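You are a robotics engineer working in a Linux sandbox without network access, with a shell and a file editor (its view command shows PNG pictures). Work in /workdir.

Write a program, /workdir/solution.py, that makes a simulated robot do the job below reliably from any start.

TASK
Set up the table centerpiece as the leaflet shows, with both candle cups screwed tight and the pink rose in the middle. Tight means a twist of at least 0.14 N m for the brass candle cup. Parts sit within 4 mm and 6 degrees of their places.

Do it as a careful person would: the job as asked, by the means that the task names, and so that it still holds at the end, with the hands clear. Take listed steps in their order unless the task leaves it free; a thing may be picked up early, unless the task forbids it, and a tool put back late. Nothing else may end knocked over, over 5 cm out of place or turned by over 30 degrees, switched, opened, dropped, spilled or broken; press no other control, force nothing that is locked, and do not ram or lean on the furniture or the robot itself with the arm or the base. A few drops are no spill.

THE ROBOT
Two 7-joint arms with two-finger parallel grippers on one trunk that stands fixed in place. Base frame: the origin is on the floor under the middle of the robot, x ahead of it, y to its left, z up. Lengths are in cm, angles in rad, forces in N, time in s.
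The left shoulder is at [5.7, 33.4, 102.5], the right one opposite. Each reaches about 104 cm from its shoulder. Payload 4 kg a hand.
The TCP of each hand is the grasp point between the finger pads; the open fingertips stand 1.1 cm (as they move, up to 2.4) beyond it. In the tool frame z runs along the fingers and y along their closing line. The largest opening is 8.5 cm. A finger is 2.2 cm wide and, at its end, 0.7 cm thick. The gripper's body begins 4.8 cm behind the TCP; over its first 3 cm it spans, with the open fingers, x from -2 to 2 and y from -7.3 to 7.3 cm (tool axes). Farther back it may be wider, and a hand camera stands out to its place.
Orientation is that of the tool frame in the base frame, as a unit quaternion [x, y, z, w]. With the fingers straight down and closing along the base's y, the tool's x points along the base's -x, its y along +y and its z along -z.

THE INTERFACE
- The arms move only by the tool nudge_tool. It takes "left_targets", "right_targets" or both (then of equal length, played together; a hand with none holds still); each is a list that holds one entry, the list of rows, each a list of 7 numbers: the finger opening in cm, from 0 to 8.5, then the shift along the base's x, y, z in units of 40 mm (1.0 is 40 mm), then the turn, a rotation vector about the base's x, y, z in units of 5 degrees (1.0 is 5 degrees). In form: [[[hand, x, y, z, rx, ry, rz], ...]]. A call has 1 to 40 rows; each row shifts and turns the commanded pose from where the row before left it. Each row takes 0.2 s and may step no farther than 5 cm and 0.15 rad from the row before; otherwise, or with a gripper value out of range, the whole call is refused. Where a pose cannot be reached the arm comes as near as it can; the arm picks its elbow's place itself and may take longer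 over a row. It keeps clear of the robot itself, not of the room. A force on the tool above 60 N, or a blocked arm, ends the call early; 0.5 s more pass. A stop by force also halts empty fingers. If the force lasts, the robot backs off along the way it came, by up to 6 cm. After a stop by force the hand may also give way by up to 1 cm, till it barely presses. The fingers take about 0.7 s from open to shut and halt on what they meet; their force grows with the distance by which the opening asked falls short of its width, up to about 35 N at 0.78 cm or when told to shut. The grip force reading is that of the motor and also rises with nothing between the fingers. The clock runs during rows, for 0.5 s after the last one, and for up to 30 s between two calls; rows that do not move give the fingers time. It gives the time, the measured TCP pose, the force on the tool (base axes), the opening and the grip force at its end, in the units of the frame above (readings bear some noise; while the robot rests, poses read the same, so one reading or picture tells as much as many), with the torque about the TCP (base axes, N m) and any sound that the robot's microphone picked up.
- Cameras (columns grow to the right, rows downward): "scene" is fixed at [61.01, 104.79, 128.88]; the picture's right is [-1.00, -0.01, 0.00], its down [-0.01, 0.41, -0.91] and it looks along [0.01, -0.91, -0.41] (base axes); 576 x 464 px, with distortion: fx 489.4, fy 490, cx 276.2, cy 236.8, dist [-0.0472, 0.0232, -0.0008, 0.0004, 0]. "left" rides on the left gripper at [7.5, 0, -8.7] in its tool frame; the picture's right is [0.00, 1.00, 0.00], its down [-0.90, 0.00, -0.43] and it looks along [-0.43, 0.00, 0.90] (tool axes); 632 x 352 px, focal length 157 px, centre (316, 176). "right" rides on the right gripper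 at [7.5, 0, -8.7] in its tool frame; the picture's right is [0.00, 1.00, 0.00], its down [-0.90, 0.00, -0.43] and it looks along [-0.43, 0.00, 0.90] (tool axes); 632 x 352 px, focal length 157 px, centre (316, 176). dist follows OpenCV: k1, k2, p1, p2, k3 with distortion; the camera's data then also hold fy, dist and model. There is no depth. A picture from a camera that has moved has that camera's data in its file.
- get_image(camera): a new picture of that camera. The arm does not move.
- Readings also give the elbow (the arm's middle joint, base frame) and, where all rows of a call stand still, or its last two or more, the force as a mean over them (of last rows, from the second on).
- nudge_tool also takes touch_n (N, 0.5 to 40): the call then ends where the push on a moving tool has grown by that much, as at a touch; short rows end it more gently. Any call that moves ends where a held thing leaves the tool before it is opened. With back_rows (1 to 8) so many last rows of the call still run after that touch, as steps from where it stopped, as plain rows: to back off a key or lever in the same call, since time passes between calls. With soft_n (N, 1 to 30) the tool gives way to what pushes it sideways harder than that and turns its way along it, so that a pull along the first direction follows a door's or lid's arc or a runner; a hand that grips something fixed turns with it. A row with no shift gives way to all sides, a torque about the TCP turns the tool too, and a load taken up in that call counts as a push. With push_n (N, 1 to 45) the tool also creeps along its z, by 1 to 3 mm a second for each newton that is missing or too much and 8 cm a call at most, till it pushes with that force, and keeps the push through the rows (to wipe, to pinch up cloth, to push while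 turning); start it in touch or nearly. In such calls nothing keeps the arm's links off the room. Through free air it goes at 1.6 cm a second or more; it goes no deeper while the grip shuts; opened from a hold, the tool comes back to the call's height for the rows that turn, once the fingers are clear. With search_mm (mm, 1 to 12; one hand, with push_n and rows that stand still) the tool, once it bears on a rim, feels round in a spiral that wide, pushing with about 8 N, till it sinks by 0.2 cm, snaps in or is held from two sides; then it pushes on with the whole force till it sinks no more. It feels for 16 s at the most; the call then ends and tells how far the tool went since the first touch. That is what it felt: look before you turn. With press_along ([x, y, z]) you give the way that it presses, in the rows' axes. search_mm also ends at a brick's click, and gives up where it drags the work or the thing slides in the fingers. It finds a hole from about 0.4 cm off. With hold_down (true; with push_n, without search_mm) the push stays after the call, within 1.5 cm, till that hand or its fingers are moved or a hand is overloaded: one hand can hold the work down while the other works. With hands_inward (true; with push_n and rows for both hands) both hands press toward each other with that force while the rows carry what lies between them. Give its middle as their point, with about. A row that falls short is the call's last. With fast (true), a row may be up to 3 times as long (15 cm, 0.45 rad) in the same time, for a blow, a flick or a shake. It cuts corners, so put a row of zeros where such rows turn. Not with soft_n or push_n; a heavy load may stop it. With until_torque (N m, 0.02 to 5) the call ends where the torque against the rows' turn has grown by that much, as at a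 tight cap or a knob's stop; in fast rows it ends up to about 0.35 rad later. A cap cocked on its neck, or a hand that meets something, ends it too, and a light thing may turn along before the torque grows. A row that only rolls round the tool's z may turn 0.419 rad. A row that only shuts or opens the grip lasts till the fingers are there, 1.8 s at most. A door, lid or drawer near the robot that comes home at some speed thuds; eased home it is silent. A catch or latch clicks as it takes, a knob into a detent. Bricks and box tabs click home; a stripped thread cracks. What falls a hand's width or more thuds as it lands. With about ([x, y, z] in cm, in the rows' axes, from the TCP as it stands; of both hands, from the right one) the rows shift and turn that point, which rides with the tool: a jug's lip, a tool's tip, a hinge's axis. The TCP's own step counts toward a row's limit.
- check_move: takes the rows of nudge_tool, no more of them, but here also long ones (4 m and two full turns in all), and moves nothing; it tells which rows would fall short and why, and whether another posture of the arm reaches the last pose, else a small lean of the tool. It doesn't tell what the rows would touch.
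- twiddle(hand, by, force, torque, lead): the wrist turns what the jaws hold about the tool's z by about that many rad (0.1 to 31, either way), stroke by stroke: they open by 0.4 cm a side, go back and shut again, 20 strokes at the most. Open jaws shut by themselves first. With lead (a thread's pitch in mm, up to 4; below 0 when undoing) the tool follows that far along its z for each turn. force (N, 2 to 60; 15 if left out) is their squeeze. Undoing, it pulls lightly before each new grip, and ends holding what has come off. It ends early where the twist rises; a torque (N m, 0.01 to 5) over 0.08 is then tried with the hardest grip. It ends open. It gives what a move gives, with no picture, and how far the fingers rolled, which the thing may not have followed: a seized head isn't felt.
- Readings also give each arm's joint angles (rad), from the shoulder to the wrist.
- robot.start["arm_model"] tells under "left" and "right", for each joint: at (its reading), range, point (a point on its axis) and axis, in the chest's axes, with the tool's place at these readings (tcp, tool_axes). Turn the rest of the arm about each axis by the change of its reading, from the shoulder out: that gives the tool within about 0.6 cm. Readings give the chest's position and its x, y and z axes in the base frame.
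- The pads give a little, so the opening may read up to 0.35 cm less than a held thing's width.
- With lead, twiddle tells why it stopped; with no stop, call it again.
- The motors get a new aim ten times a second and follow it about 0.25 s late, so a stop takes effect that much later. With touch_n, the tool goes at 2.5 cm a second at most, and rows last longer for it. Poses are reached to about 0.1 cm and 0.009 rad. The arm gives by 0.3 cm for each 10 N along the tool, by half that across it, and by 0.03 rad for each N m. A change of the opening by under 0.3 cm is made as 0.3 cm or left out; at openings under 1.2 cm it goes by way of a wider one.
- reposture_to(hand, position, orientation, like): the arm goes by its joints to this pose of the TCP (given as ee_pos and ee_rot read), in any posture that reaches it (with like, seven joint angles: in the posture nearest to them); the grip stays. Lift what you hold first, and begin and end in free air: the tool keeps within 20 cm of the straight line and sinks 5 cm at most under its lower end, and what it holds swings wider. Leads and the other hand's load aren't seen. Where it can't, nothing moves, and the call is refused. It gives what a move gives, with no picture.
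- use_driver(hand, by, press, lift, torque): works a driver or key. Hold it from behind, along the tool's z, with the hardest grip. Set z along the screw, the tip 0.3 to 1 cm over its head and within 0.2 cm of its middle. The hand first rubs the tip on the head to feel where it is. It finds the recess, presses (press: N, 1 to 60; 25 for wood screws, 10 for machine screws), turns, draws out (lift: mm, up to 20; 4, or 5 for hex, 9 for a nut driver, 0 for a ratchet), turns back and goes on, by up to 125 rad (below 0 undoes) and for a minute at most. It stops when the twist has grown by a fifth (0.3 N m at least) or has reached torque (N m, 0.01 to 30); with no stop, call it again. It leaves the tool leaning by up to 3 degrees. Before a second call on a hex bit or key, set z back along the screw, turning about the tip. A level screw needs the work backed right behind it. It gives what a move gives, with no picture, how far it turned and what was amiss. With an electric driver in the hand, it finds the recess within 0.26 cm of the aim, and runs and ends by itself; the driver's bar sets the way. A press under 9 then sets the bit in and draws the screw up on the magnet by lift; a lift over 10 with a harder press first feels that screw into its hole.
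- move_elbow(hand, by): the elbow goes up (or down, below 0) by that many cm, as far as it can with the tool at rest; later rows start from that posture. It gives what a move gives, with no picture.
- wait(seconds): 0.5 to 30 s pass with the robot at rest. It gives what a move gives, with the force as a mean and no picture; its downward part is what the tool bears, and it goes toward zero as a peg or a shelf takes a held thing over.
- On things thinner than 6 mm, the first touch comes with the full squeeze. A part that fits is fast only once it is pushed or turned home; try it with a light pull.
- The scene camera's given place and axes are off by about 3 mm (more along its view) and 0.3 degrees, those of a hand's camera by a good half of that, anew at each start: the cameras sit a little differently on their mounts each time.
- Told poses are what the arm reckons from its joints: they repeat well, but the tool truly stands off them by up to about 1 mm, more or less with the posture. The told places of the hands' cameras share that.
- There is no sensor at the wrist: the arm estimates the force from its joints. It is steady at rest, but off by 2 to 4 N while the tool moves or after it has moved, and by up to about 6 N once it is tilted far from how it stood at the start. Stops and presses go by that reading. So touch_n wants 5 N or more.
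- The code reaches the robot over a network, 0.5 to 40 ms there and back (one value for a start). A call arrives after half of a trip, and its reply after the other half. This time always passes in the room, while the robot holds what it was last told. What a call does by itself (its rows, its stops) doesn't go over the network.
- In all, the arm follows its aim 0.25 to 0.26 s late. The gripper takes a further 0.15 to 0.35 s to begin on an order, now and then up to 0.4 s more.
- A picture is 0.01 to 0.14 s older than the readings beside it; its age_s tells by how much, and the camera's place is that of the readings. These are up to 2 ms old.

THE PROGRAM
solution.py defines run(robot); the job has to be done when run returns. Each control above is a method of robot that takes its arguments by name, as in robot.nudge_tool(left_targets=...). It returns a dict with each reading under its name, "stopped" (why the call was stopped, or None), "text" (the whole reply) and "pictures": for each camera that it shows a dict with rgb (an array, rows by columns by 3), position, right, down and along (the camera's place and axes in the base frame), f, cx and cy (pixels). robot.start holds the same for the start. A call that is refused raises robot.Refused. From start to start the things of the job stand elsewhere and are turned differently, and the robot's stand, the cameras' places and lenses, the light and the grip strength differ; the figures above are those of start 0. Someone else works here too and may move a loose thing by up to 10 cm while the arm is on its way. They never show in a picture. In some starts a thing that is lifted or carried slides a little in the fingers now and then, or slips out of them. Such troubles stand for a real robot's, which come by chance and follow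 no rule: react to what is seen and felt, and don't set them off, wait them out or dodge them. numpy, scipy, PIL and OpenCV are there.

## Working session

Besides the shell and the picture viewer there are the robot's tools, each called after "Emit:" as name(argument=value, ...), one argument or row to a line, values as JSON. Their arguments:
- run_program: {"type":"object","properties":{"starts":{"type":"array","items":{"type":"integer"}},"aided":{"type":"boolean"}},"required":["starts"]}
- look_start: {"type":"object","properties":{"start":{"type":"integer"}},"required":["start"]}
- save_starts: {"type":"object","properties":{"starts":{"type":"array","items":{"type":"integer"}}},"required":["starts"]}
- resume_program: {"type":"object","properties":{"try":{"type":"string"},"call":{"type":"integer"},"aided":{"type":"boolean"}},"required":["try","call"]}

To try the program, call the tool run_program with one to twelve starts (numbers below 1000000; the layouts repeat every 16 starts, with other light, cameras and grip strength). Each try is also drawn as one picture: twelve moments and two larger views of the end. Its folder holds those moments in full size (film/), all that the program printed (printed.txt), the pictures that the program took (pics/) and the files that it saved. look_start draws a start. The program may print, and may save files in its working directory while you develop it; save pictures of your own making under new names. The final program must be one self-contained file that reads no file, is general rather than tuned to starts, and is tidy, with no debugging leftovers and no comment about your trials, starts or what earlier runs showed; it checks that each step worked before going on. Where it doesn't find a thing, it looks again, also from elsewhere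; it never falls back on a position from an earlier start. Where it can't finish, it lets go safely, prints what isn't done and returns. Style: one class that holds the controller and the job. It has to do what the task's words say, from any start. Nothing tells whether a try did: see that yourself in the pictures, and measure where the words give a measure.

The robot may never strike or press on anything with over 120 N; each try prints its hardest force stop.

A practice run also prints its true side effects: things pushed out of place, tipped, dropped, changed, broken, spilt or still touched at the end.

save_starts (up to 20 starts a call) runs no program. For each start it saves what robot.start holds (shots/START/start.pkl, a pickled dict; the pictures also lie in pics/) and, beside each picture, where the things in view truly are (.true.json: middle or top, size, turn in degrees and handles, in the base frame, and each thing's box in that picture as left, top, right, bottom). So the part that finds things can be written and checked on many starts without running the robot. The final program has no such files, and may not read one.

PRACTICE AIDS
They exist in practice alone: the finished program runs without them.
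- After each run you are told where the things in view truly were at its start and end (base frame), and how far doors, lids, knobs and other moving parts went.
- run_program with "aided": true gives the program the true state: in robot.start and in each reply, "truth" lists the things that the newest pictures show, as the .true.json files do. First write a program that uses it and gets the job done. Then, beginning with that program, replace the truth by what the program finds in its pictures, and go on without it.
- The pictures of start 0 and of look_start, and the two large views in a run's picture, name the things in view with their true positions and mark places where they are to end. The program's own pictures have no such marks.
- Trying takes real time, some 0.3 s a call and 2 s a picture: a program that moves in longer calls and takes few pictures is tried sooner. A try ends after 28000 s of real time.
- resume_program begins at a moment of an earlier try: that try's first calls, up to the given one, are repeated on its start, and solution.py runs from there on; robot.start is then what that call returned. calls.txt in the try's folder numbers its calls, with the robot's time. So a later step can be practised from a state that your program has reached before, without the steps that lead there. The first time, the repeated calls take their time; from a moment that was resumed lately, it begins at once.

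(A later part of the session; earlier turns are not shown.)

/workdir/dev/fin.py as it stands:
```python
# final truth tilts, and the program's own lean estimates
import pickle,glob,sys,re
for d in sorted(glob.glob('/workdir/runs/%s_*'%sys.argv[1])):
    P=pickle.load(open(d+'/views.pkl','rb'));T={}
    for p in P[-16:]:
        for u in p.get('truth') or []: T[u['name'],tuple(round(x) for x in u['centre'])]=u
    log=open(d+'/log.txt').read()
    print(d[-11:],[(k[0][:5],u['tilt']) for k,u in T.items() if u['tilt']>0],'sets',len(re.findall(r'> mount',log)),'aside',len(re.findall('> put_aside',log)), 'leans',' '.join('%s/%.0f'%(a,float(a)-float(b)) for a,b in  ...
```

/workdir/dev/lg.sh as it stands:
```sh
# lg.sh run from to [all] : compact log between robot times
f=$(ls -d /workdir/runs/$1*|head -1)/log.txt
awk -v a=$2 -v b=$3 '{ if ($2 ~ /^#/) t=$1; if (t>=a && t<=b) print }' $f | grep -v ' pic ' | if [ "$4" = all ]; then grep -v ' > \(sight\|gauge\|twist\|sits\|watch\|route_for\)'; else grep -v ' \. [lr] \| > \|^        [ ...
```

```bash
cd /workdir/dev; python cupyaw.py 055; python fin.py 055; sh lg.sh 055_start100 95 330 all | grep -v 'w4\.\|\. l 2 \[' | cut -c1-150 | head -70
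```

```text
55_start100 -114 turns4.73 -0.17/r- -0.04/r- 0.03/r- ||   +0 turns3.07 -0.07/r2 -0.2/r2 0.28/r-
55_start109   -1 turns3.03 -0.15/r2 -0.15/r2 0.14/r- ||   +0 turns3.05 -0.08/r2 -0.01/r2 0.34/r-
55_start100 [('white', 3), ('pink ', 3), ('white', 3)] sets 10 aside 0 leans 2.8/3 3.2/3 2.5/3 3.6/3 3.6/3 3.1/3
55_start109 [('white', 3), ('pink ', 3), ('white', 4)] sets 11 aside 0 leans 2.7/3 5.3/7 3.6/4 2.6/3 3.1/3 3.7/4 3.1/3
55_start111 [('white', 4), ('pink ', 3), ('white', 2)] sets 11 aside 1 leans 4.8/5 1.9/2 2.4/3 2.6/3 2.4/2 5.0/5 3.2/4 3.6/4 2.5/3 2.3/2
 97.1 #56 . l 11 [74.64 36.39 88.95] w2.89 F [-0.2 -3. 3.5] T [-0.11 0.52 0.] 
 101.3 #57 . r 18 [65.14 5.8 101.44] w8.51 F [-0.8 1.4 -0.3] T [0. 0.12 -0.17] 
 101.3 #57 < watch True
 101.3 #60 < gauge False cup@[75.44 37.14 86.87] t0.3 ERR[0.04 -0.06 0.07] 0.3 sup0.77 h3.0 t48 | base@[64.42 26.17 76.24] t0.0 ERR[0.12 -0.03 0.04] -
 103.8 #61 . l 4 {'touch_n': 9} [74.61 36.35 85.5] w2.89 F [-0.1 0.6 3.4] T [-0.41 0.57 -0.31] 
 105.8 #62 . l 4 {'touch_n': 9} [74.61 36.24 83.68] w2.89 F [-0.9 -1.7 2.7] T [-0.27 0.4 -0.21] 
 105.8 #65 < gauge False cup@[75.4 37.02 81.47] t0.1 ERR[0.1 -0.08 -0.03] 0.1 sup0.68 h3.1 t48 | base@[64.42 26.17 76.24] t0.0 ERR[0.12 -0.03 0.04] -0
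 110.5 #66 . l 18 {'touch_n': 9} [75.18 35.81 82.49] w2.89 F [-0.4 -2.2 4.6] T [-0.08 0.63 0.14] stopped in row 18 (left hand): the force on the tool 
 112.3 #68 . l 2 {'touch_n': 9} [74.61 36.26 83.1] w2.89 F [0.7 -1.9 2.4] T [-0.13 0.56 0.21] 
 114.7 #69 . l 15 {'touch_n': 9} [74.62 36.35 82.31] w2.89 F [-1.5 -2.7 2.5] T [-0.26 0.46 -0.14] stopped in row 10 (left hand): the force on the tool
 132.0 #70 . l 2 {'push_n': 9, 'search_mm': 6} [74.25 36.39 81.95] w2.89 F [-1.1 -1.6 12.6] T [-0.22 0.3 0.04] 
 132.0 #70 > screw 
 135.6 #71 . l 15 {'until_torque': 0.6} [74.27 37.92 81.93] w2.89 F [-5.1 0.6 12.2] T [-0.2 0.24 0.] 
 146.3 #75 . l 15 {'until_torque': 0.6} [74.25 37.91 81.86] w2.89 F [-3.7 0. 12.2] T [-0.19 -0.15 0.01] 
 156.8 #79 . l 15 {'until_torque': 0.6} [74.3 37.87 81.85] w2.93 F [-1.2 -2.4 11.3] T [-0.37 -0.08 -0.15] 
 167.4 #83 . l 15 {'until_torque': 0.6} [74.2 37.98 81.84] w2.96 F [-1.3 -3.2 15.7] T [-0.16 0.06 -0.06] 
 178.3 #87 . l 15 {'until_torque': 0.6} [74.24 37.94 81.85] w2.96 F [1.2 -2.8 16.2] T [-0.28 0.08 -0.17] 
 183.6 #89 . l 15 [73.88 37. 81.7] w3.95 F [-7.1 0.7 14.9] T [-0.47 0.43 -0.53] 
 184.3 #90 . l 1 [73.95 36.94 81.72] w3.99 F [-9. 5.7 14.3] T [-0.42 0.45 -0.31] 
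 189.8 #92 . l 16 {'until_torque': 0.6} [74.23 37.97 81.86] w2.93 F [-8. 2.1 19.] T [-0.15 0.45 -0.11] 
 195.3 #94 . l 16 [74.23 36.85 81.8] w3.88 F [-4.7 4.1 16.] T [-0.07 0.38 -0.36] 
 200.6 #96 . l 16 {'until_torque': 0.6} [74.32 37.86 81.86] w2.85 F [-3.3 0.7 18.7] T [-0.23 0.1 -0.09] 
 211.6 #100 . l 15 {'until_torque': 0.6} [74.32 37.88 81.85] w2.89 F [-6.4 -0.8 19.8] T [-0.26 -0.16 0.1] 
 222.5 #104 . l 15 {'until_torque': 0.6} [74.28 37.91 81.85] w2.89 F [-10. 0.7 22.4] T [-0.34 -0.16 0.11] 
 228.4 #106 . l 15 [74.28 36.9 81.73] w3.91 F [-4.8 5.9 21.8] T [-0.24 0.36 -0.56] 
 234.0 #108 . l 16 {'until_torque': 0.6} [74.35 37.82 81.82] w2.93 F [-7. 2.6 25.5] T [-0.59 0.45 -0.33] 
 239.8 #110 . l 15 [74.33 36.9 81.75] w3.95 F [-5.6 5.7 25.5] T [0.12 0.36 -0.56] 
 246.1 #112 . l 15 {'until_torque': 0.6} [74.35 37.78 81.83] w2.93 F [-6. 0.3 28.8] T [-0.44 0.33 -0.06] 
 251.9 #114 . l 15 [74.32 36.91 81.71] w3.95 F [-2.6 5.5 29.3] T [0.04 0.49 -0.15] 
 258.3 #116 . l 15 {'until_torque': 0.24} [74.33 37.77 81.8] w2.96 F [-1.9 3.3 3.7] T [-0.51 0.16 -0.21] stopped in row 15 (left hand): the torque gre
 268.4 #120 . l 15 {'until_torque': 0.24} [74.3 37.93 81.85] w2.89 F [-8.3 4.1 10.9] T [-0.35 -0.02 -0.27] 
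 279.7 #124 . l 16 {'until_torque': 0.24} [74.26 37.63 81.85] w2.89 F [-4.3 0.2 2.7] T [-0.4 0.1 0.05] stopped in row 15 (left hand): the torque grew 
 280.8 #125 . l 3 {'until_torque': 0.24} [74.36 37.84 81.83] w2.89 F [-1.9 -1.1 5.6] T [-0.04 -0.12 0.15] 
 291.9 #129 . l 16 {'until_torque': 0.24} [74.25 37.84 81.83] w2.96 F [-3.4 1.6 1.7] T [-0.33 -0.27 0.08] stopped in row 16 (left hand): the torque gr
 302.2 #133 . l 15 {'until_torque': 0.24} [74.16 37.71 81.84] w2.93 F [-6. -0.2 4.5] T [-0.15 -0.21 0.3] stopped in row 14 (left hand): the torque gre
 303.3 #134 . l 3 {'until_torque': 0.24} [74.27 37.91 81.84] w2.93 F [-5.3 -0.3 8.8] T [0.02 -0.18 0.21] 
 315.0 #138 . l 15 {'until_torque': 0.24} [74.33 37.85 81.81] w2.96 F [-2.7 -0.7 11.4] T [-0.48 0. -0.16] 
 325.8 #142 . l 15 {'until_torque': 0.24} [74.28 37.9 81.82] w2.93 F [-4. -2. 15.7] T [0.09 0.1 0.02] Traceback (most recent call last):
  File "/workdir/dev/cupyaw.py", line 16, in <module>
    out.append('%+4.0f turns%s %s'%((yaw(a)-yaw(b)+180)%360-180,L[j].split('turns')[-1].split()[0],' '.join('%s/r%s'%t for t in last)))
                                     ~~~^^^
  File "/workdir/dev/cupyaw.py", line 13, in yaw
    u=min([u for u in T if 'cup' in u['name']],key=lambda u:np.linalg.norm(u['centre'][:2]-xy))
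ValueError: min() iterable argument is empty
```

```bash
cd /workdir && wc -l src/*.py && cat mk.sh && cat src/c_job.py
```

```text
  250 src/a_geometry.py
  495 src/b_vision.py
  975 src/c_job.py
 1720 total
cd /workdir; if [ "$1" = final ]; then cat src/*.py > solution.py; else cat src/*.py dev/trace.py > solution.py; fi; python -m py_compile solution.py && echo ok


# ---------------------------------------------------------------- ways to hold and to mount the parts

# For each kind, in the leaflet's order: its places along the base; the heights over the table of its foot when it
# first meets its seat, below which it counts as in, and when it is home; the opening that clears it; the openings
# read while it is held; how far off it has to look in the fingers for the pictures to be believed; and how far
# aside it is tried when it lands on the rim.
STEPS = {
    "cup": Record(places=STUDS, entry=4.5, sunk=4.25, home=BOARD, opening=4.8, widths=(1.8, 3.4), play=0.45, miss=0.35),
    "tube": Record(places=HOLES, entry=BOARD, sunk=2.6, home=1.2, opening=4, widths=(1.7, 2.5), play=0.3, miss=0.2),
    "candle": Record(places=STUDS, entry=7.3, sunk=6.4, home=5.1, opening=3.8, widths=(1.1, 2.4), play=0.18, miss=0.2),
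    "rose": Record(places=HOLES, entry=10.0, sunk=6.5, home=1.8, opening=3, widths=(0.12, 0.9), play=0, miss=0.4),
}
HOLDS = {"cup": "candle", "tube": "rose"}
THREAD_TURNS, THREAD_DEPTH = 3.0, 0.4
TIGHT = 0.24
# How a rose is leant toward the rim of its tube before it is let go, and between which leans it rests on that rim
# with its foot near the tube's middle (degrees).
SET_LEAN, LEAST_LEAN, MOST_LEAN = 2.6, 1.8, 5.0
# The leans and bites with which the fingertips stay off the table when they take a lying tube or candle.
OFF_THE_TABLE = ((45, 0.1), (60, 0.35), (90, 0.7), (120, 0.35), (135, 0.1))


def grasps(kind):
    """Ways to hold a part: the tool's pose in the part's frame, a cost, and the arc of a screwing stroke.

    The pads meet the part's axis at a height, with the fingertips a bite beyond it and the tool at a lean to it.
    """
    if kind == "cup":
        strokes = ((0, 180, 0), (0, 90, 1), (15, 120, 0.5), (15, 60, 1.5), (28, 90, 1.2), (28, 60, 1.8),
                   (28, 30, 3.2), (40, 60, 2.5), (48, 30, 4), (62, 30, 7), (76, 30, 9))
        ways = [(1.6 + 0.9 * np.cos(np.radians(lean)) + 1.1 * np.sin(np.radians(lean)), lean, 0.9, cost, arc)
                for lean, arc, cost in strokes] + [(0.1, 180, 0.9, 3, 30), (-0.15, 165, 0.9, 3, 30)]
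    elif kind == "tube":
        ways = [(6.8, 15, 1.2, 0, 0), (6.8, 30, 1.2, 0.3, 0), (6.8, 45, 1.2, 0.6, 0), (6.8, 62, 1.2, 0.6, 0),
                (7.0, 76, 1.2, 1, 0), (7.0, 76, 0.55, 3, 0), (7.3, 88, 0.75, 2, 0)]
        ways += [(height, lean, bite, 4, 0) for height in (2, 4.4, 6.8) for lean, bite in OFF_THE_TABLE]
    elif kind == "candle":
        ways = [(11, 28, 1.2, 1, 0), (9.5, 45, 1.2, 0.3, 0), (8.5, 60, 1.2, 0, 0), (8.5, 74, 1.2, 0.2, 0),
                (10.5, 82, 0.9, 1.2, 0), (8, 87, 0.6, 2.5, 0)]
        ways += [(height, lean, bite - 0.1, 4, 0) for height in (4, 8.5) for lean, bite in OFF_THE_TABLE]
    else:
        ways = [(height, lean, bite, a + b + c, 0)
                for height, a in ((12, 0), (12.8, 0.8), (10.5, 0.8), (8.5, 4), (6.8, 6))
                for lean, b in ((72, 0.6), (84, 0), (94, 0.5), (102, 1.5)) for bite, c in ((0.9, 0), (0.5, 1.5))]
    tip = fingertip(np.mean(STEPS[kind].widths))
    return [Record(tool=shift(z=height) @ aim(0, np.radians(lean)) @ turn(Z, roll) @ shift(z=bite - tip),
                   cost=cost + (0.7 if roll else 0), arc=np.radians(arc))
            for height, lean, bite, cost, arc in ways for roll in ((0, np.pi) if lean else (0,))]


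def part_balls(kind):
    """Balls that cover a part, in its own frame."""
    balls = []
    for radius, low, high in PARTS[kind].drums:
        if high - low < radius:
            balls += [(*point, 0.3) for point in ring(radius - 0.3, (low + high) / 2, 20)]
        else:
            inset = min(radius, (high - low) / 2)
            count = int((high - low - 2 * inset) / max(radius, 0.6)) + 2
            balls += [(0, 0, z, radius) for z in np.linspace(low + inset, high - inset, count)]
    return np.array(balls)


def tool_gaps(poses, balls, solids):
    """The least gap to the solids or the table of balls that ride on each pose."""
    cover = carried(poses, balls)
    return np.minimum(clearance(cover, solids), (cover[..., Z] - cover[..., 3]).min(-1) - TABLE)


def look_pose(x, y, azimuth, lean, height=31.0):
    return shift(x, y, TABLE + height) @ aim(np.radians(azimuth), np.radians(lean))


REST = {"left": look_pose(42, 50, 5, 15, 33), "right": look_pose(42, -30, 15, 12, 33)}
SURVEY = {"right": ((46, -20, 17, 28), (60, -22, 10, 22), (58, -4, 20, 25), (44, -2, -25, 20), (42, -24, 30, 14)),
          "left": ((50, 38, 0, 28), (43, 20, -45, 18), (58, 26, -45, 28), (68, 8, -20, 22), (80, 22, -15, 28),
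                   (88, 38, 0, 35), (78, 48, -20, 35), (64, 48, -45, 32))}
# The robot's own mast and shoulder plate, and the side of the room that the elbows keep out of.
KEEP_OUT = [block(shift(-5, 0, 100), (12, 12, 100)), block(shift(0, 0, 60), (17, 48, 16)),
            block(shift(50, -98, 100), (100, 50, 100))]
MOUNT_SPREADS = {"left": np.repeat([0.2, 0.003], 3), "right": np.repeat([0.2, 0.003], 3),
                 "scene": np.array([0.3, 0.3, 0.6, 0.006, 0.006, 0.006])}
DRIFT, IN_FINGERS = np.repeat([0.1, 0.001], 3), np.array([0.5, 0.04, 0.5, 0.008, 0.15, 0.008])
AZIMUTHS = np.radians(np.arange(0, 360, 12))
MOST_SETBACKS, MOST_IN_A_ROW, MOST_RESETS = 24, 8, 7


class Centerpiece:
    """Finds the parts, plans and drives both arms, and mounts one part after the other.

    A step that goes wrong raises RuntimeError; the table is then looked over again and the work goes on.
    """

    def __init__(self, robot):
        self.robot, self.state = robot, robot.start
        self.opening = {hand: min(self.state[hand + "_width"], 8.5) for hand in HANDS}
        self.corrections, self.calibrated = {camera: np.eye(4) for camera in MOUNT_SPREADS}, False
        self.furnishings, self.loose, self.mounted = [], [], {}
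        self.held, self.table = None, block(shift(70, 15, TABLE - 2.5), (60, 80, 2.5))
        self.surveys = self.streak = 0
        self.bad_leans = {spot: [] for spot in HOLES}
        self.random = np.random.default_rng(0)

    # ------------------------------------------------------------ readings and plain moves

    def tcp(self, hand):
        return pose_of(self.state, hand)

    def joints(self, hand):
        return np.array(self.state[hand + "_joint angles"])

    def holds(self, hand):
        return self.held is not None and self.held.hand == hand

    def call(self, control, **arguments):
        """Runs one of the robot's controls and checks that a held part is still held."""
        self.state = getattr(self.robot, control)(**arguments)
        if self.held:
            hand, part = self.held.hand, self.held.part
            part.pose = self.tcp(hand) @ self.held.hold
            if self.state[hand + "_width"] < STEPS[part.kind].widths[0]:
                self.held = None
                raise RuntimeError(f"the {part.kind} slipped out of the fingers")

    def move(self, hand, keys, stride=3.0, sweep=0.11, **guards):
        """Goes through key poses in straight lines; with guards, tells whether the tool was held up on the way."""
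        for stops in (list(keys), [keys[-1]]):
            path = through([self.tcp(hand)] + stops, stride, sweep)
            steps, vectors = difference(path[:-1], path[1:])
            rows = np.column_stack([np.full(len(steps), self.opening[hand]), steps / 4, np.degrees(vectors) / 5])
            for batch in np.array_split(rows, (len(rows) + 39) // 40):
                self.call("nudge_tool", **{hand + "_targets": [batch.tolist()]}, **guards)
                if self.state["stopped"] and guards:
                    return True
                if self.state["stopped"]:
                    raise RuntimeError(f"the {hand} arm was stopped: {self.state['stopped']}")
            step, vector = difference(self.tcp(hand), keys[-1])
            if length(step) < 0.7 and length(vector) < 0.07:
                return False
            if "touch_n" in guards:
                return True
        raise RuntimeError(f"the {hand} arm fell short")

    def grip(self, hand, opening):
        self.opening[hand] = float(opening)
        self.call("nudge_tool", **{hand + "_targets": [[[float(opening), 0, 0, 0, 0, 0, 0]] * 2]})

    # ------------------------------------------------------------ what is where

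    @property
    def base(self):
        return self.furnishings[0]

    def place_of(self, kind, spot):
        return self.base.pose @ shift(spot, 0, STEPS[kind].home)

    def standing(self):
        """All things but the one in a hand."""
        return self.furnishings + self.loose + list(self.mounted.values())

    def occluders(self, seen_through=None):
        return [(thing, solid) for thing in self.standing() if thing is not seen_through for solid in solids_of(thing)]

    def obstacles(self, ignore=()):
        solids = [solid for thing, solid in self.occluders() if not any(thing is other for other in ignore)]
        return KEEP_OUT + (solids or [block(shift(70, 15, TABLE), (40, 60, 22))])

    def tool_balls(self, hand):
        """Balls that cover a hand as it is now, with what it holds."""
        balls = hand_balls(self.state[hand + "_width"])
        if self.holds(hand):
            balls = np.concatenate([balls, carried(self.held.hold, part_balls(self.held.part.kind))])
        return balls

    # ------------------------------------------------------------ planning

    @staticmethod
    def strain(hand, track, path, solids, margin=1.0):
        """How awkward joint tracks are; infinite where one falls short, nears a limit or closes in on a solid."""
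        frames = forward(hand, track)
        links = link_balls(frames)
        rooms = joint_room(track)
        gaps = np.minimum(clearance(links, solids), (links[..., Z] - links[..., 3]).min(-1) - TABLE)
        room, gap, jump = rooms.min(-1), gaps.min(-1), np.abs(np.diff(track, axis=-2)).max((-1, -2))
        sound = ((length(frames[7][..., :3, 3] - path[..., :3, 3]).max(-1) < 0.2) & (jump < 0.45)
                 & (room > np.minimum(0.13, rooms[..., 0] - 0.02))
                 & (gap > (margin if margin > 1 else np.minimum(margin, gaps[..., 0] - 0.3))))
        cost = (3 * ramp(room, 0.5, 0.13) + ramp(gap, 6, 1) + 2 * ramp(jump, 0.2, 0.45)
                + 0.25 * np.abs(track[..., [2, 4]]).max(-2).sum(-1))
        return np.where(sound, cost, np.inf)

    def routes(self, hand, keys, groups, opening, solids, costs=0.0, margin=0.25, keep=4):
        """The cheapest route of each group, out of candidates given as stacks of key poses."""
        keys = np.stack(np.broadcast_arrays(*keys))
        balls = hand_balls(opening)
        # Setbacks in a row shuffle the costs, so that other routes get their turn.
        costs = costs + 1.5 * max(self.streak - 1, 0) * self.random.random(groups.shape)
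        reach = length(wrist_offset(hand, keys))
        chosen = np.flatnonzero((reach.max(0) < REACH) & (reach.min(0) > 28) & np.isfinite(costs))
        for key in keys:
            cover = carried(key[chosen], balls)
            clear = (cover[..., Z] - cover[..., 3]).min(-1) > TABLE - 3
            clear[clear] = clearance(cover[clear], [self.table]) > 0.2
            clear[clear] = clearance(cover[clear], solids) > margin
            chosen = chosen[clear]
        if not len(chosen):
            return {}
        gap = clearance(carried(through(keys[:, chosen], 2.5, 0.25), balls), solids).min(-1)
        first = keys[0, chosen]
        overhead = clearance(carried(shift(z=np.arange(3, 16, 3))[:, None] @ first, balls), solids).min(0)
        facing = (unit(wrist_offset(hand, first)[:, :2]) * (first[:, :2, X] + first[:, :2, Z])).sum(-1)
        costs = (costs[chosen] + 4 * ramp(gap, margin + 1.5, margin) ** 2 + 4 * ramp(overhead, 2.5, 1)
                 + 0.4 * (1 - facing) + ramp(reach.max(0)[chosen], REACH - 3, REACH))
        order = [i for i in np.argsort(costs) if gap[i] > margin]
        order = [i for group in np.unique(groups) for i in [i for i in order if groups[chosen[i]] == group][:keep]]
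        if not order:
            return {}
        chosen, costs = chosen[order], costs[order]
        paths = through(keys[:, chosen], 2.5, 0.12)
        postures = np.stack([inverse(hand, paths[:, 0], swivel, flip)
                             for swivel in (-0.5, 0, 0.5, 1.0) for flip in (1, -1)], 1)
        which, how = np.nonzero(joint_room(postures) > 0.2)
        if not len(which):
            return {}
        tracks = follow(hand, postures[which, how], paths[which])
        totals = costs[which] + self.strain(hand, tracks, paths[which], solids, margin=1.5)
        best = {}
        for k in np.argsort(totals):
            i = chosen[which[k]]
            if np.isfinite(totals[k]) and groups[i] not in best:
                best[groups[i]] = Record(hand=hand, index=i, cost=totals[k], keys=keys[:, i], path=paths[which[k]],
                                         track=tracks[k], opening=opening)
        return best

    @staticmethod
    def hovering(hand, pose):
        """A route of a single pose, with the elbow on top."""
        return Record(hand=hand, path=pose[None], track=follow(hand, inverse(hand, pose, 0.0, 1), pose[None]))

    def around(self, hand, ignore=()):
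        """The obstacles for one arm while the other rests."""
        other = OTHER[hand]
        return self.obstacles(ignore) + arm_solids(other, self.hovering(other, REST[other]).track[0])

    def pick_routes(self, hand, part, ways, ignore=()):
        """For each way to hold a part, the best route: look, look closer, grasp, lift."""
        others = [solid for thing in self.loose + self.furnishings[3:] for solid in solids_of(thing)
                  if not any(thing is other for other in (part, *ignore))]
        rise = shift(z=np.arange(0.4, 9, 0.4)) @ part.pose
        if clearance(carried(rise, part_balls(part.kind)), others).min() < -0.3:
            return {}
        turns = turn(Z, AZIMUTHS)
        grasp = (part.pose @ turns @ np.array([way.tool for way in ways])[:, None]).reshape(-1, 4, 4)
        near = grasp @ shift(z=-6)
        groups = np.repeat(np.arange(len(ways)), len(turns))
        opening = STEPS[part.kind].opening
        crowded = clearance(carried(grasp, hand_balls(opening)), solids_of(part)) < 0.15
        return self.routes(hand, [shift(z=7) @ near, near, grasp, shift(z=9) @ grasp], groups, opening,
                           self.around(hand, (part, *ignore)), np.where(crowded, np.inf, 0))

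    def set_routes(self, hand, kind, ways, target, spot, ignore=()):
        """For each way to hold a part, the best route to a place: above, home, (stroke,) back, up."""
        step = STEPS[kind]
        rise = 4.0 if spot is None else step.entry - step.home + 2.5
< truncated lines 273-706 >
....3, 0.05, 2e-3, 2e-3, 1e-4]))]
        refine([rose, tube], views, self.occluders(self.mounted["tube", spot]), slacks, (3, 2, 2),
               {camera: DRIFT for camera in cameras if camera != hand})
        self.held.hold = np.linalg.inv(self.tcp(hand)) @ rose.pose
        # Where a rose leant badly the last time, its foot stood off the middle, which is made good.
        return (tube.pose[:3, 3] - home[:3, 3]) * [1, 1, 0] + 0.1 * sum(self.bad_leans[spot][-1:])

    # ------------------------------------------------------------ the steps of the job

    def prepare(self, route):
        """Brings an empty hand to the start of a route, opened as that needs, with the other one out of the way."""
        self.rest(OTHER[route.hand])
        if abs(self.opening[route.hand] - route.opening) > 0.1:
            self.grip(route.hand, route.opening)
        self.travel(route)

    def pick(self, plan):
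        route, part = plan.pick, plan.part
        hand, step = route.hand, STEPS[part.kind]
        self.prepare(route)
        tool = np.linalg.inv(part.pose) @ route.keys[2]
        self.sight(part, hand)
        self.move(hand, [part.pose @ tool @ shift(z=-6)], stride=2)
        self.sight(part, hand)
        grasp = part.pose @ tool
        self.move(hand, [grasp @ shift(z=-4.5)], stride=1)
        if self.move(hand, [grasp], stride=0.5, touch_n=9) and length(self.tcp(hand)[:3, 3] - grasp[:3, 3]) > 0.3:
            self.move(hand, [grasp @ shift(z=-6)], stride=1.5)
            raise RuntimeError(f"the fingers met something on their way to the {part.kind}")
        self.grip(hand, 0)
        if not step.widths[0] < self.state[hand + "_width"] < step.widths[1]:
            self.grip(hand, step.opening)
            self.move(hand, [grasp @ shift(z=-6)], stride=1.5)
            raise RuntimeError(f"the fingers did not close on the {part.kind}")
        self.loose = [other for other in self.loose if other is not part]
        part.doubtful = part.kind == "tube" and part.pose[Z, Z] < 0.9
        # The jaws have centred the part between them.
        hold = np.linalg.inv(self.tcp(hand)) @ part.pose
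        axis = hold[:3, Z] * [1, 0, 1]
        hold[:3, :3] = spin(np.cross(hold[:3, Z], unit(axis)))[:3, :3] @ hold[:3, :3]
        hold[:3, 3] = (np.linalg.inv(self.tcp(hand)) @ grasp @ np.linalg.inv(tool))[:3, 3] * [1, 0, 1]
        self.held = Record(hand=hand, part=part, hold=hold, grasped=hold, failures=0, aside=plan.set.spot is None)
        self.move(hand, [shift(z=4) @ self.tcp(hand)], stride=0.8)
        self.move(hand, [shift(z=9) @ grasp], stride=1.5)

    def route_for_held(self, wish=None):
        """The best route for the held part as it sits now: to the base, or else to a bare patch of the table."""
        hand, part = self.held.hand, self.held.part
        tool = np.linalg.inv(self.held.hold)
        arcs = (180, 120, 90, 60, 30) if part.kind == "cup" else (0,)
        ways = [Record(tool=tool, arc=np.radians(arc), cost=120 / max(arc, 1)) for arc in arcs]
        spots = [] if self.held.aside or self.held.failures > 1 else self.open_spots(part)
        wished = [] if wish is None else [(wish.target if wish.spot is None else self.place_of(part.kind, wish.spot),
                                           wish.spot)]
        patches = (self.free_places(part, *rest) for rest in RESTS[part.kind])
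        for targets in itertools.chain([wished, [(self.place_of(part.kind, spot), spot) for spot in spots]], patches):
            found = [(route.cost + ways[group].cost, route) for target, spot in targets
                     for group, route in self.set_routes(hand, part.kind, ways, target, spot).items()]
            if found:
                return min(found, key=lambda pair: pair[0])[1]
        raise RuntimeError(f"there is no place within reach for the held {part.kind}")

    def tool_over(self, target, like):
        """The tool pose, close to another, that puts the held part in a target pose whatever its own turn."""
        pose = like @ self.held.hold
        tilt = np.cross(pose[:3, Z], target[:3, Z])
        pose = spin(unit(tilt) * np.arctan2(length(tilt), pose[:3, Z] @ target[:3, Z])) @ pose
        pose[:3, 3] = target[:3, 3]
        return pose @ np.linalg.inv(self.held.hold)

    def let_go(self, hand, part):
        self.held = None
        self.grip(hand, STEPS[part.kind].opening)
        back = self.tcp(hand) @ shift(z=-6)
        self.move(hand, [back], stride=1.2)
        self.move(hand, [shift(z=5) @ back])

    def put_aside(self, route):
        hand, part = self.held.hand, self.held.part
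        self.travel(route)
        self.move(hand, [self.tool_over(shift(z=2) @ route.target, route.keys[1])], stride=1, touch_n=8)
        self.move(hand, [self.tool_over(shift(z=-0.05) @ route.target, route.keys[1])], stride=0.2, touch_n=5)
        self.let_go(hand, part)
        self.loose.append(part)

    def over(self, route, height, aside=(0, 0, 0), lean=0.0):
        """The tool pose that puts the held part's foot at a height over the table, leaning ahead, above its seat."""
        foot = (self.base.pose @ shift(route.spot, 0, height))[:3, 3] + aside
        ahead = unit(route.keys[1][:3, Z] * [1, 1, 0])
        return self.tool_over(along(foot, np.tan(np.radians(lean)) * ahead + [0, 0, 1]), route.keys[1])

    def foot_height(self):
        return self.held.part.pose[Z, 3] - self.base.pose[Z, 3]

    def lower(self, route, aside, force=7):
        """Lowers the held part gently till it bears."""
        step = STEPS[self.held.part.kind]
        self.move(route.hand, [self.over(route, step.entry + 0.5, aside)], stride=0.4, touch_n=9)
        self.move(route.hand, [self.over(route, step.home - 0.6, aside)], stride=0.15, touch_n=force)

    def lower_cup(self, route, aside):
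        """The drop onto the thread is too small to be seen, so the stud's top is felt first, beside the bore."""
        hand, step = route.hand, STEPS["cup"]
        beside = 0.75 * unit(route.keys[1][:3, Y] * [1, 1, 0])
        self.move(hand, [self.over(route, step.entry + rise, beside) for rise in (0.7, -1)], stride=0.15, touch_n=9)
        felt = shift(z=step.entry - self.foot_height()) @ self.held.part.pose
        self.held.hold = np.linalg.inv(self.tcp(hand)) @ felt
        self.move(hand, [self.over(route, step.entry + 0.5, beside)], stride=0.4)
        self.lower(route, aside, force=9)
        if self.foot_height() >= step.sunk:
            self.call("nudge_tool", **{hand + "_targets": [[[0] * 7] * 2]}, push_n=9, search_mm=6,
                      press_along=[0, 0, -1])

    def lower_rose(self, route, aside, cameras):
        """A rose that topples onto the rim kicks its foot aside, so it is leant toward the rim while it is held."""
        hand, step = route.hand, STEPS["rose"]
        depth = step.home + self.short_of_home("rose", np.linalg.inv(self.held.hold))
        self.move(hand, [self.over(route, step.entry + 0.5, aside)], stride=0.4, touch_n=9)
        keys = [self.over(route, step.entry - 1, aside), self.over(route, depth + 1.5)]
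        if not self.move(hand, keys, stride=0.3, touch_n=6):
            foot = self.tube_offset(route.spot, cameras) + 0.05 * unit(route.keys[1][:3, Z] * [1, 1, 0])
            self.move(hand, [self.over(route, depth + 0.7, foot, SET_LEAN)], stride=0.2, touch_n=6)
            self.move(hand, [self.over(route, depth + 0.1, foot, SET_LEAN)], stride=0.1, touch_n=6)

    def insert(self, route, cameras):
        """Lowers the held part into its seat, trying round about where it lands on the rim."""
        hand, kind = self.held.hand, self.held.part.kind
        step = STEPS[kind]
        self.gauge(cameras, with_base=True)
        self.move(hand, [self.over(route, step.entry + 3)], stride=1, touch_n=9)
        for aside in [np.zeros(3), np.zeros(3), *ring(step.miss, 0, 6)[[0, 3, 1, 4, 2, 5]]]:
            for _ in range(3):
                self.move(hand, [self.over(route, step.entry + 1.2, aside)], stride=0.6, touch_n=9)
                if not self.gauge(cameras):
                    break
            if kind == "cup":
                self.lower_cup(route, aside)
            elif kind == "rose":
                self.lower_rose(route, aside, cameras)
            else:
                self.lower(route, aside)
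            if self.foot_height() < step.sunk:
                return
            self.move(hand, [shift(z=step.entry + 2 - self.foot_height()) @ self.tcp(hand)], stride=0.5)
        self.held.failures += 1
        self.move(hand, [self.over(route, step.entry + 6)], stride=1)
        raise RuntimeError(f"the {kind} does not go into its place")

    def mount(self, route):
        hand, part = self.held.hand, self.held.part
        self.travel(route)
        cameras = [hand, "scene"] + ([OTHER[hand]] if self.watch(route) else [])
        self.insert(route, cameras)
        self.held, self.mounted[part.kind, route.spot] = None, part
        part.turns, part.done = 0.0, part.kind != "cup"
        try:
            if not part.done:
                self.screw(hand, part, route.arc)
        finally:
            self.let_go(hand, part)
        if not self.sits(part.kind, route.spot, [self.view(camera) for camera in cameras]):
            raise RuntimeError(f"the {part.kind} was not seen in its place")

    def screw(self, hand, cup, arc):
        """Turns a cup down its stud stroke by stroke, till a tight twist no longer turns it, time after time."""
        start, axis, first, miss = self.tcp(hand), cup.pose[:3, 3], cup.turns, np.zeros(3)

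        def angle():
            change = self.tcp(hand)[:3, :3] @ start[:3, :3].T
            return arc / 2 + wrap(np.arctan2(change[X, Y], change[X, X]) - arc / 2)

        def stroke(end, **guards):
            begin = angle()
            angles = np.linspace(begin, end, int(abs(end - begin) / 0.105) + 2)[1:]
            turns = cup.turns + (angles - begin).clip(0) / (2 * np.pi)
            drop = THREAD_DEPTH * (ramp(turns, 0, THREAD_TURNS) - ramp(first, 0, THREAD_TURNS))
            poses = shift(*axis) @ shift(z=-drop) @ turn(Z, -angles) @ shift(*-axis) @ start
            # The joints lag one way on a stroke and the other way back, so only half of the last miss is made good.
            stopped = self.move(hand, shift(*miss / 2) @ poses, sweep=0.14, **guards)
            miss[:] = 0 if stopped else (self.tcp(hand) - poses[-1])[:3, 3]
            cup.turns += max(angle() - begin, 0) / (2 * np.pi)
            return stopped

        stalls = 0
        for _ in range(int(4 * np.pi * THREAD_TURNS / arc) + 50):
            before = angle()
            seating = cup.turns + (arc - before) / (2 * np.pi) > THREAD_TURNS - 0.1
            # The friction of the joints also sets off a stop now and then, but only once the hand has turned.
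            stalled = stroke(arc, until_torque=TIGHT if seating else 0.6) and angle() < before + 0.05
            stalls = stalls + 1 if stalled else 0
            room = angle() < arc - 0.15
            # A cup at the thread's end may also slip in the fingers, at a twist that is tight all the same.
            if cup.turns > THREAD_TURNS + 1.5 or (room and stalls >= (3 if cup.turns > THREAD_TURNS - 0.1 else 6)):
                # The hand springs back after a stop, so the last twist is a plain one.
                stroke(min(angle() + 0.15, arc))
                cup.done = True
                return
            if not room:
                self.grip(hand, STEPS["cup"].opening - 0.6)
                stroke(0)
                self.grip(hand, 0)
        raise RuntimeError("the cup does not turn down its stud")

    def tighten(self, spot):
        """Takes a new hold of a cup that sits on its stud, and goes on screwing it down."""
        cup, ways = self.mounted["cup", spot], grasps("cup")
        found = [(route.cost + ways[group].cost, route) for hand in HANDS
                 for group, route in self.set_routes(hand, "cup", ways, cup.pose, spot, [cup]).items()]
        if not found:
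            raise RuntimeError("the cup on its stud is out of reach")
        route = min(found, key=lambda pair: pair[0])[1]
        self.prepare(route)
        self.move(route.hand, [route.keys[1]], stride=0.5, touch_n=9)
        try:
            self.grip(route.hand, 0)
            self.screw(route.hand, cup, route.arc)
        finally:
            self.let_go(route.hand, cup)

    def missing(self):
        """The places that are not done yet, in the leaflet's order."""
        done = [key for key, part in self.mounted.items() if part.done]
        return [(kind, spot) for kind, step in STEPS.items() for spot in step.places if (kind, spot) not in done]

    def advance(self):
        """Moves one part; tells whether that is on the base now, with no doubt about which of its ends is up."""
        wish = None
        if not self.held:
            kind, spot = self.missing()[0]
            if (kind, spot) in self.mounted:
                self.tighten(spot)
                return True
            plan = self.choose(kind)
            self.pick(plan)
            wish = plan.set
        self.rest(OTHER[self.held.hand])
        part, route = self.held.part, self.route_for_held(wish)
        (self.put_aside if route.spot is None else self.mount)(route)
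        return route.spot is not None and not part.doubtful

    def give_up(self):
        """Sets down what a hand still holds on a bare patch of the table, and draws both hands back."""
        for _ in range(3):
            with suppress(RuntimeError, self.robot.Refused):
                if self.held:
                    self.held.aside = True
                    self.put_aside(self.route_for_held())
        for hand in HANDS:
            with suppress(RuntimeError, self.robot.Refused):
                self.rest(hand)
        left = ", ".join(f"the {kind} at {spot:+.1f} cm" for kind, spot in self.missing())
        print(f"Not done, counted from the middle of the base: {left or 'the last check'}.")
        if self.held:
            print(f"The {self.held.hand} hand still holds a {self.held.part.kind}, for want of a safe place for it.")

    def work(self):
        """Mounts part after part, and looks the table over at first, after each detour or setback, and at the end."""
        setbacks, known = 0, False
        while setbacks < MOST_SETBACKS and self.streak < MOST_IN_A_ROW:
            try:
                if not known and not self.survey():
                    self.survey()
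                if not self.missing():
                    print("The centerpiece is set up.")
                    return
                if self.advance():
                    known, self.streak = bool(self.missing()), 0
                    continue
            except (RuntimeError, self.robot.Refused) as trouble:
                print(f"Setback: {trouble}.")
            setbacks, known, self.streak = setbacks + 1, False, self.streak + 1
        self.give_up()


def run(robot):
    Centerpiece(robot).work()
```

```bash
cd /workdir && sed -n 270,500p src/c_job.py
```

```text
            return {}
        turns = turn(Z, AZIMUTHS)
        tools = np.array([way.tool for way in ways])[:, None]
        home = (target @ turns @ tools).reshape(-1, 4, 4)
        above = shift(z=rise + 4) @ home
        if spot is not None:
            home = shift(z=np.repeat([self.short_of_home(kind, way.tool) for way in ways], len(turns))) @ home
        keys = [above, home]
        if kind == "cup" and spot is not None:
            arcs = np.array([way.arc for way in ways])[:, None]
            keys += [(target @ turn(Z, AZIMUTHS - share * arcs) @ tools).reshape(-1, 4, 4)
                     for share in (0.5, 1, 0.5, 0)]
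        back = home @ shift(z=-6)
        routes = self.routes(hand, keys + [back, shift(z=5) @ back], np.repeat(np.arange(len(ways)), len(turns)),
                             step.opening, self.around(hand, ignore))
        for group, route in routes.items():
            route.spot, route.target, route.arc = spot, target, ways[group].arc
        return routes

    @staticmethod
    def short_of_home(kind, tool):
        """How far a rose that is held low on its stem has to slide by itself, as the fingers stay over the tube."""
        pads = place(tool, np.array([[0, 0, 1.5]]))[0, Z]
        return max(10.2 - pads, 0) if kind == "rose" else 0.0

    def open_spots(self, part):
        spots = [spot for spot in STEPS[part.kind].places if (part.kind, spot) not in self.mounted]
        return [spot for spot in spots if part.kind != "rose" or part.pink == (spot == 0)]

    def plans(self, parts, targets, ignore=()):
        """The best grasp and routes for each part, hand and target; a target is a pose and its spot on the base."""
        kind, found = parts[0].kind, []
        ways = grasps(kind)
        for hand in HANDS:
            picks = [self.pick_routes(hand, part, ways, ignore) for part in parts]
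            usable = sorted({group for routes in picks for group in routes})
            for target, spot in targets if usable else ():
                leaving = parts if len(parts) == 1 else []
                sets = self.set_routes(hand, kind, [ways[i] for i in usable], target, spot, (*ignore, *leaving))
                for part, routes in zip(parts, picks):
                    options = [(routes[i].cost + sets[k].cost + ways[i].cost, i, k) for k, i in enumerate(usable)
                               if i in routes and k in sets and (spot is None or spot in self.open_spots(part))]
                    if options:
                        cost, i, k = min(options)
                        found.append(Record(part=part, cost=cost, way=ways[i], pick=routes[i], set=sets[k]))
        return sorted(found, key=lambda plan: plan.cost)

    def free_places(self, part, tip, height):
        """Poses in which a part could wait on a bare patch of the table, the roomiest first."""
        spots = self.base.pose @ shift(*grid(np.arange(-24, 46, 3), np.arange(-18, 19, 2), [0]).T)
        rest = turn(Y, np.radians(tip))
        rest = shift(-rest[X, Z] * np.mean(PARTS[part.kind].shows), 0, height) @ rest
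        rest = turn(Z, AZIMUTHS if tip else [0]) @ rest
        poses, middles = (spots[:, None] @ rest).reshape(-1, 4, 4), np.repeat(spots[:, :2, 3], len(rest), 0)
        balls = carried(poses, part_balls(part.kind)[::-3])
        room = np.minimum(clearance(balls, self.obstacles([part])), 7)
        overhang = (np.abs(local(self.table.pose, balls[..., :3])) - self.table.half)[..., :2].max((-1, -2))
        remote = length(balls[..., :2].mean(-2) - [55, 10]) / 15
        costs = np.where((room > 1.8) & (overhang < -3), remote - room, np.inf)
        found = []
        while len(found) < 10 and np.isfinite(costs.min()):
            k = costs.argmin()
            found.append((poses[k], None))
            costs[(length(middles - middles[k]) < 7) & (poses[:, :3, Z] @ poses[k, :3, Z] > 0.7)] = np.inf
        return found

    def choose(self, kind):
        """The next part to carry and how: to the base, or else out of the way or into better reach."""
        parts = [part for part in self.loose if part.kind == kind and self.open_spots(part)]
        if not parts:
            raise RuntimeError(f"no {kind} is in sight")
        spots = sorted({spot for part in parts for spot in self.open_spots(part)})
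        targets = [(self.place_of(kind, spot), spot) for spot in spots]
        plans = self.plans(parts, targets)
        if plans:
            # The part whose best plan is the most awkward goes first, while there is the most room.
            best = [next(plan for plan in plans if plan.part is part) for part in parts
                    if any(plan.part is part for plan in plans)]
            part = max(best, key=lambda plan: plan.cost).part
            return min((plan for plan in plans if plan.part is part),
                       key=lambda plan: plan.cost - 0.05 * plan.set.target[X, 3])
        ends = np.array([part.pose[:3, 3] for part in parts] + [target[:3, 3] for target, _ in targets])

        def remoteness(thing):
            return min(distance(solid, ends).min() for solid in solids_of(thing))

        def helps(plan):
            """Whether a part can go to the base once the thing is where the plan takes it."""
            before, plan.part.pose = plan.part.pose, plan.set.target
            found = self.plans(parts, targets)
            plan.part.pose = before
            return bool(found)

        others = sorted((thing for thing in self.loose if thing.kind != kind), key=remoteness)[:3]
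        blockers = [other for other in others if self.plans(parts, targets, [other])]
        if not blockers and self.plans(parts, targets, others):
            blockers = others
        detours = []
        for thing in blockers + parts:
            for rest in RESTS[thing.kind]:
                for plan in self.plans([thing], self.free_places(thing, *rest))[:8]:
                    if helps(plan):
                        return plan
                    detours.append((plan.part.pose[Z, Z] - plan.set.target[Z, Z] + self.random.random() / 3, plan))
        if not detours:
            raise RuntimeError(f"no {kind} can be brought to its place")
        return min(detours, key=lambda pair: pair[0])[1]

    # ------------------------------------------------------------ travelling

    @staticmethod
    def passable(path, balls, solids, margin):
        """Whether the tool keeps a margin along a path, or at least gains room from both of its ends on."""
        gaps = tool_gaps(path, balls, solids)
        run = np.concatenate([[0], np.cumsum(length(np.diff(path[:, :3, 3], axis=0)))])
        needed = np.minimum(gaps[0] + 0.1 * (run - 4).clip(0), gaps[-1] + 0.1 * (run[-1] - run - 4).clip(0)) - 0.2
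        return (gaps > np.minimum(needed, margin)).all()

    def straight_way(self, route, solids):
        """Key poses that lead up, across and down to a route and leave the arm in a good posture for it, or None."""
        hand, goal = route.hand, route.path[0]
        here, onward = self.tcp(hand), np.concatenate([route.path[:1], route.path])
        planned = self.strain(hand, np.concatenate([route.track[:1], route.track]), onward, solids)
        for level in max(here[Z, 3], goal[Z, 3]) + np.array([0, 4, 8, 13, 19, 26]):
            keys = [raised(hand, here, level), raised(hand, goal, level), goal]
            path = through([here] + keys)
            if self.passable(path, self.tool_balls(hand), solids, 2.5):
                track = follow(hand, self.joints(hand), path)
                if (np.isfinite(self.strain(hand, track, path, solids))
                        and self.strain(hand, follow(hand, track[-1], onward), onward, solids) < planned + 0.6):
                    return keys
        return None

    def ladder(self, hand, joints, solids):
        """The postures well clear of everything that lifting the tool straight up leads to, each with the rise."""
        pose, balls, found = forward(hand, joints)[7], self.tool_balls(hand), []
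        for rise in (0, 5, 10, 16, 24):
            path = through([pose, raised(hand, pose, pose[Z, 3] + rise)])
            track = follow(hand, joints, path)
            if (tool_gaps(path[-1], balls, solids) > 4 and self.passable(path, balls, solids, 2.5)
                    and np.isfinite(self.strain(hand, track, path, solids))):
                found.append((rise, track[-1]))
        return found

    def swinging_way(self, route, solids):
        """Postures to swing through, from one above the hand to one above the start of a route, or None."""
        hand = route.hand
        pairs = sorted(itertools.product(self.ladder(hand, self.joints(hand), solids),
                                         self.ladder(hand, route.track[0], solids)),
                       key=lambda pair: pair[0][0] + pair[1][0])
        if not pairs:
            return None
        for spread in (0, 0.2, 0.4, 0.6, 0.9):
            chosen = np.arange(40 if spread else len(pairs)) % len(pairs)
            starts, ends = (np.array([pairs[i][side][1] for i in chosen]) for side in (0, 1))
            middles = (starts + ends) / 2 + self.random.normal(0, spread, starts.shape)
            tracks = np.hstack([np.linspace(starts, middles, 25, axis=1), np.linspace(middles, ends, 25, axis=1)])
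            paths = forward(hand, tracks)[7]
            gaps = tool_gaps(paths, self.tool_balls(hand), solids).min(-1)
            costs = self.strain(hand, tracks, paths, solids) + 0.05 * chosen + 3 * ramp(gaps, 9, 3.5)
            best = np.where(gaps > 3.5, costs, np.inf).argmin()
            if gaps[best] > 3.5 and np.isfinite(costs[best]):
                return [starts[best]] + [middles[best]] * bool(spread) + [ends[best]]
        return None

    def swing(self, hand, start, end):
        """Turns the joints evenly from one posture to another, in pieces small enough for the controller."""
        span, pose = np.abs(end - start).max(), forward(hand, end)[7]
        if span < 0.7:
            try:
                self.call("reposture_to", hand=hand, position=pose[:3, 3].tolist(), like=end.tolist(),
                          orientation=Rotation.from_matrix(pose[:3, :3]).as_quat().tolist())
                if self.state["stopped"]:
                    raise RuntimeError(f"the {hand} arm was stopped: {self.state['stopped']}")
                return
            except self.robot.Refused:
                if span < 0.1:
                    raise
        self.swing(hand, start, (start + end) / 2)
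        self.swing(hand, (start + end) / 2, end)

    def go(self, route):
        """Brings a hand to the start of a route if there is a clear way; tells whether there was one."""
        hand = route.hand
        solids = self.obstacles() + arm_solids(OTHER[hand], self.joints(OTHER[hand]))
        keys = self.straight_way(route, solids)
        if not keys:
            postures = self.swinging_way(route, solids)
            if not postures:
                return False
            self.move(hand, [forward(hand, postures[0])[7]])
            for start, end in zip(postures, postures[1:]):
                self.swing(hand, start, end)
        self.move(hand, keys or [route.path[0]])
        return True

    def travel(self, route):
        """Brings a hand to the start of a route, if need be by way of an easy posture high over the table."""
        easy = self.hovering(route.hand, look_pose(50, 24 * SIDE[route.hand], 0, 25, 42))
        if not (self.go(route) or (self.go(easy) and self.go(route))):
            raise RuntimeError(f"the {route.hand} arm has no clear way")

    def rest(self, hand):
        """Takes a hand out of the way, and first the other one if that bars it."""
        route = self.hovering(hand, shift(z=6 * self.holds(hand)) @ REST[hand])
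        if length(self.tcp(hand)[:3, 3] - route.path[0, :3, 3]) > 1 and not self.go(route):
            self.go(self.hovering(OTHER[hand], shift(z=6 * self.holds(OTHER[hand])) @ REST[OTHER[hand]]))
            self.travel(route)

    # ------------------------------------------------------------ looking

    def view(self, camera):
        picture = self.robot.get_image(camera=camera)["pictures"][camera]
        balls = [arm_balls(hand, self.joints(hand), hand_balls(self.state[hand + "_width"])) for hand in HANDS]
        return make_view(camera, picture, np.concatenate(balls), self.corrections[camera])

    def tour(self):
        """Pictures of the whole table from both hands; each later tour stands a little elsewhere and lower."""
        views = []
        aside = (0, 0) if not self.surveys else 4 * np.array([np.cos(2.4 * self.surveys), np.sin(2.4 * self.surveys)])
        for hand in ("right", "left"):
            self.rest(OTHER[hand])
            for x, y, azimuth, lean in SURVEY[hand]:
                heights = np.array([25, 28, 31, 36, 42] if self.surveys else [31, 31])
                poses = np.array([look_pose(x + aside[0], y + aside[1], azimuth, lean, height) for height in heights])
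                solids = self.around(hand)
                gaps = clearance(carried(poses, self.tool_balls(hand)), solids)
                routes = self.routes(hand, [poses, poses], np.zeros(len(poses), int), 8.5, solids,
                                     np.where(gaps > 3, heights / 10, np.inf))
                if routes:
                    self.travel(routes[0])
```

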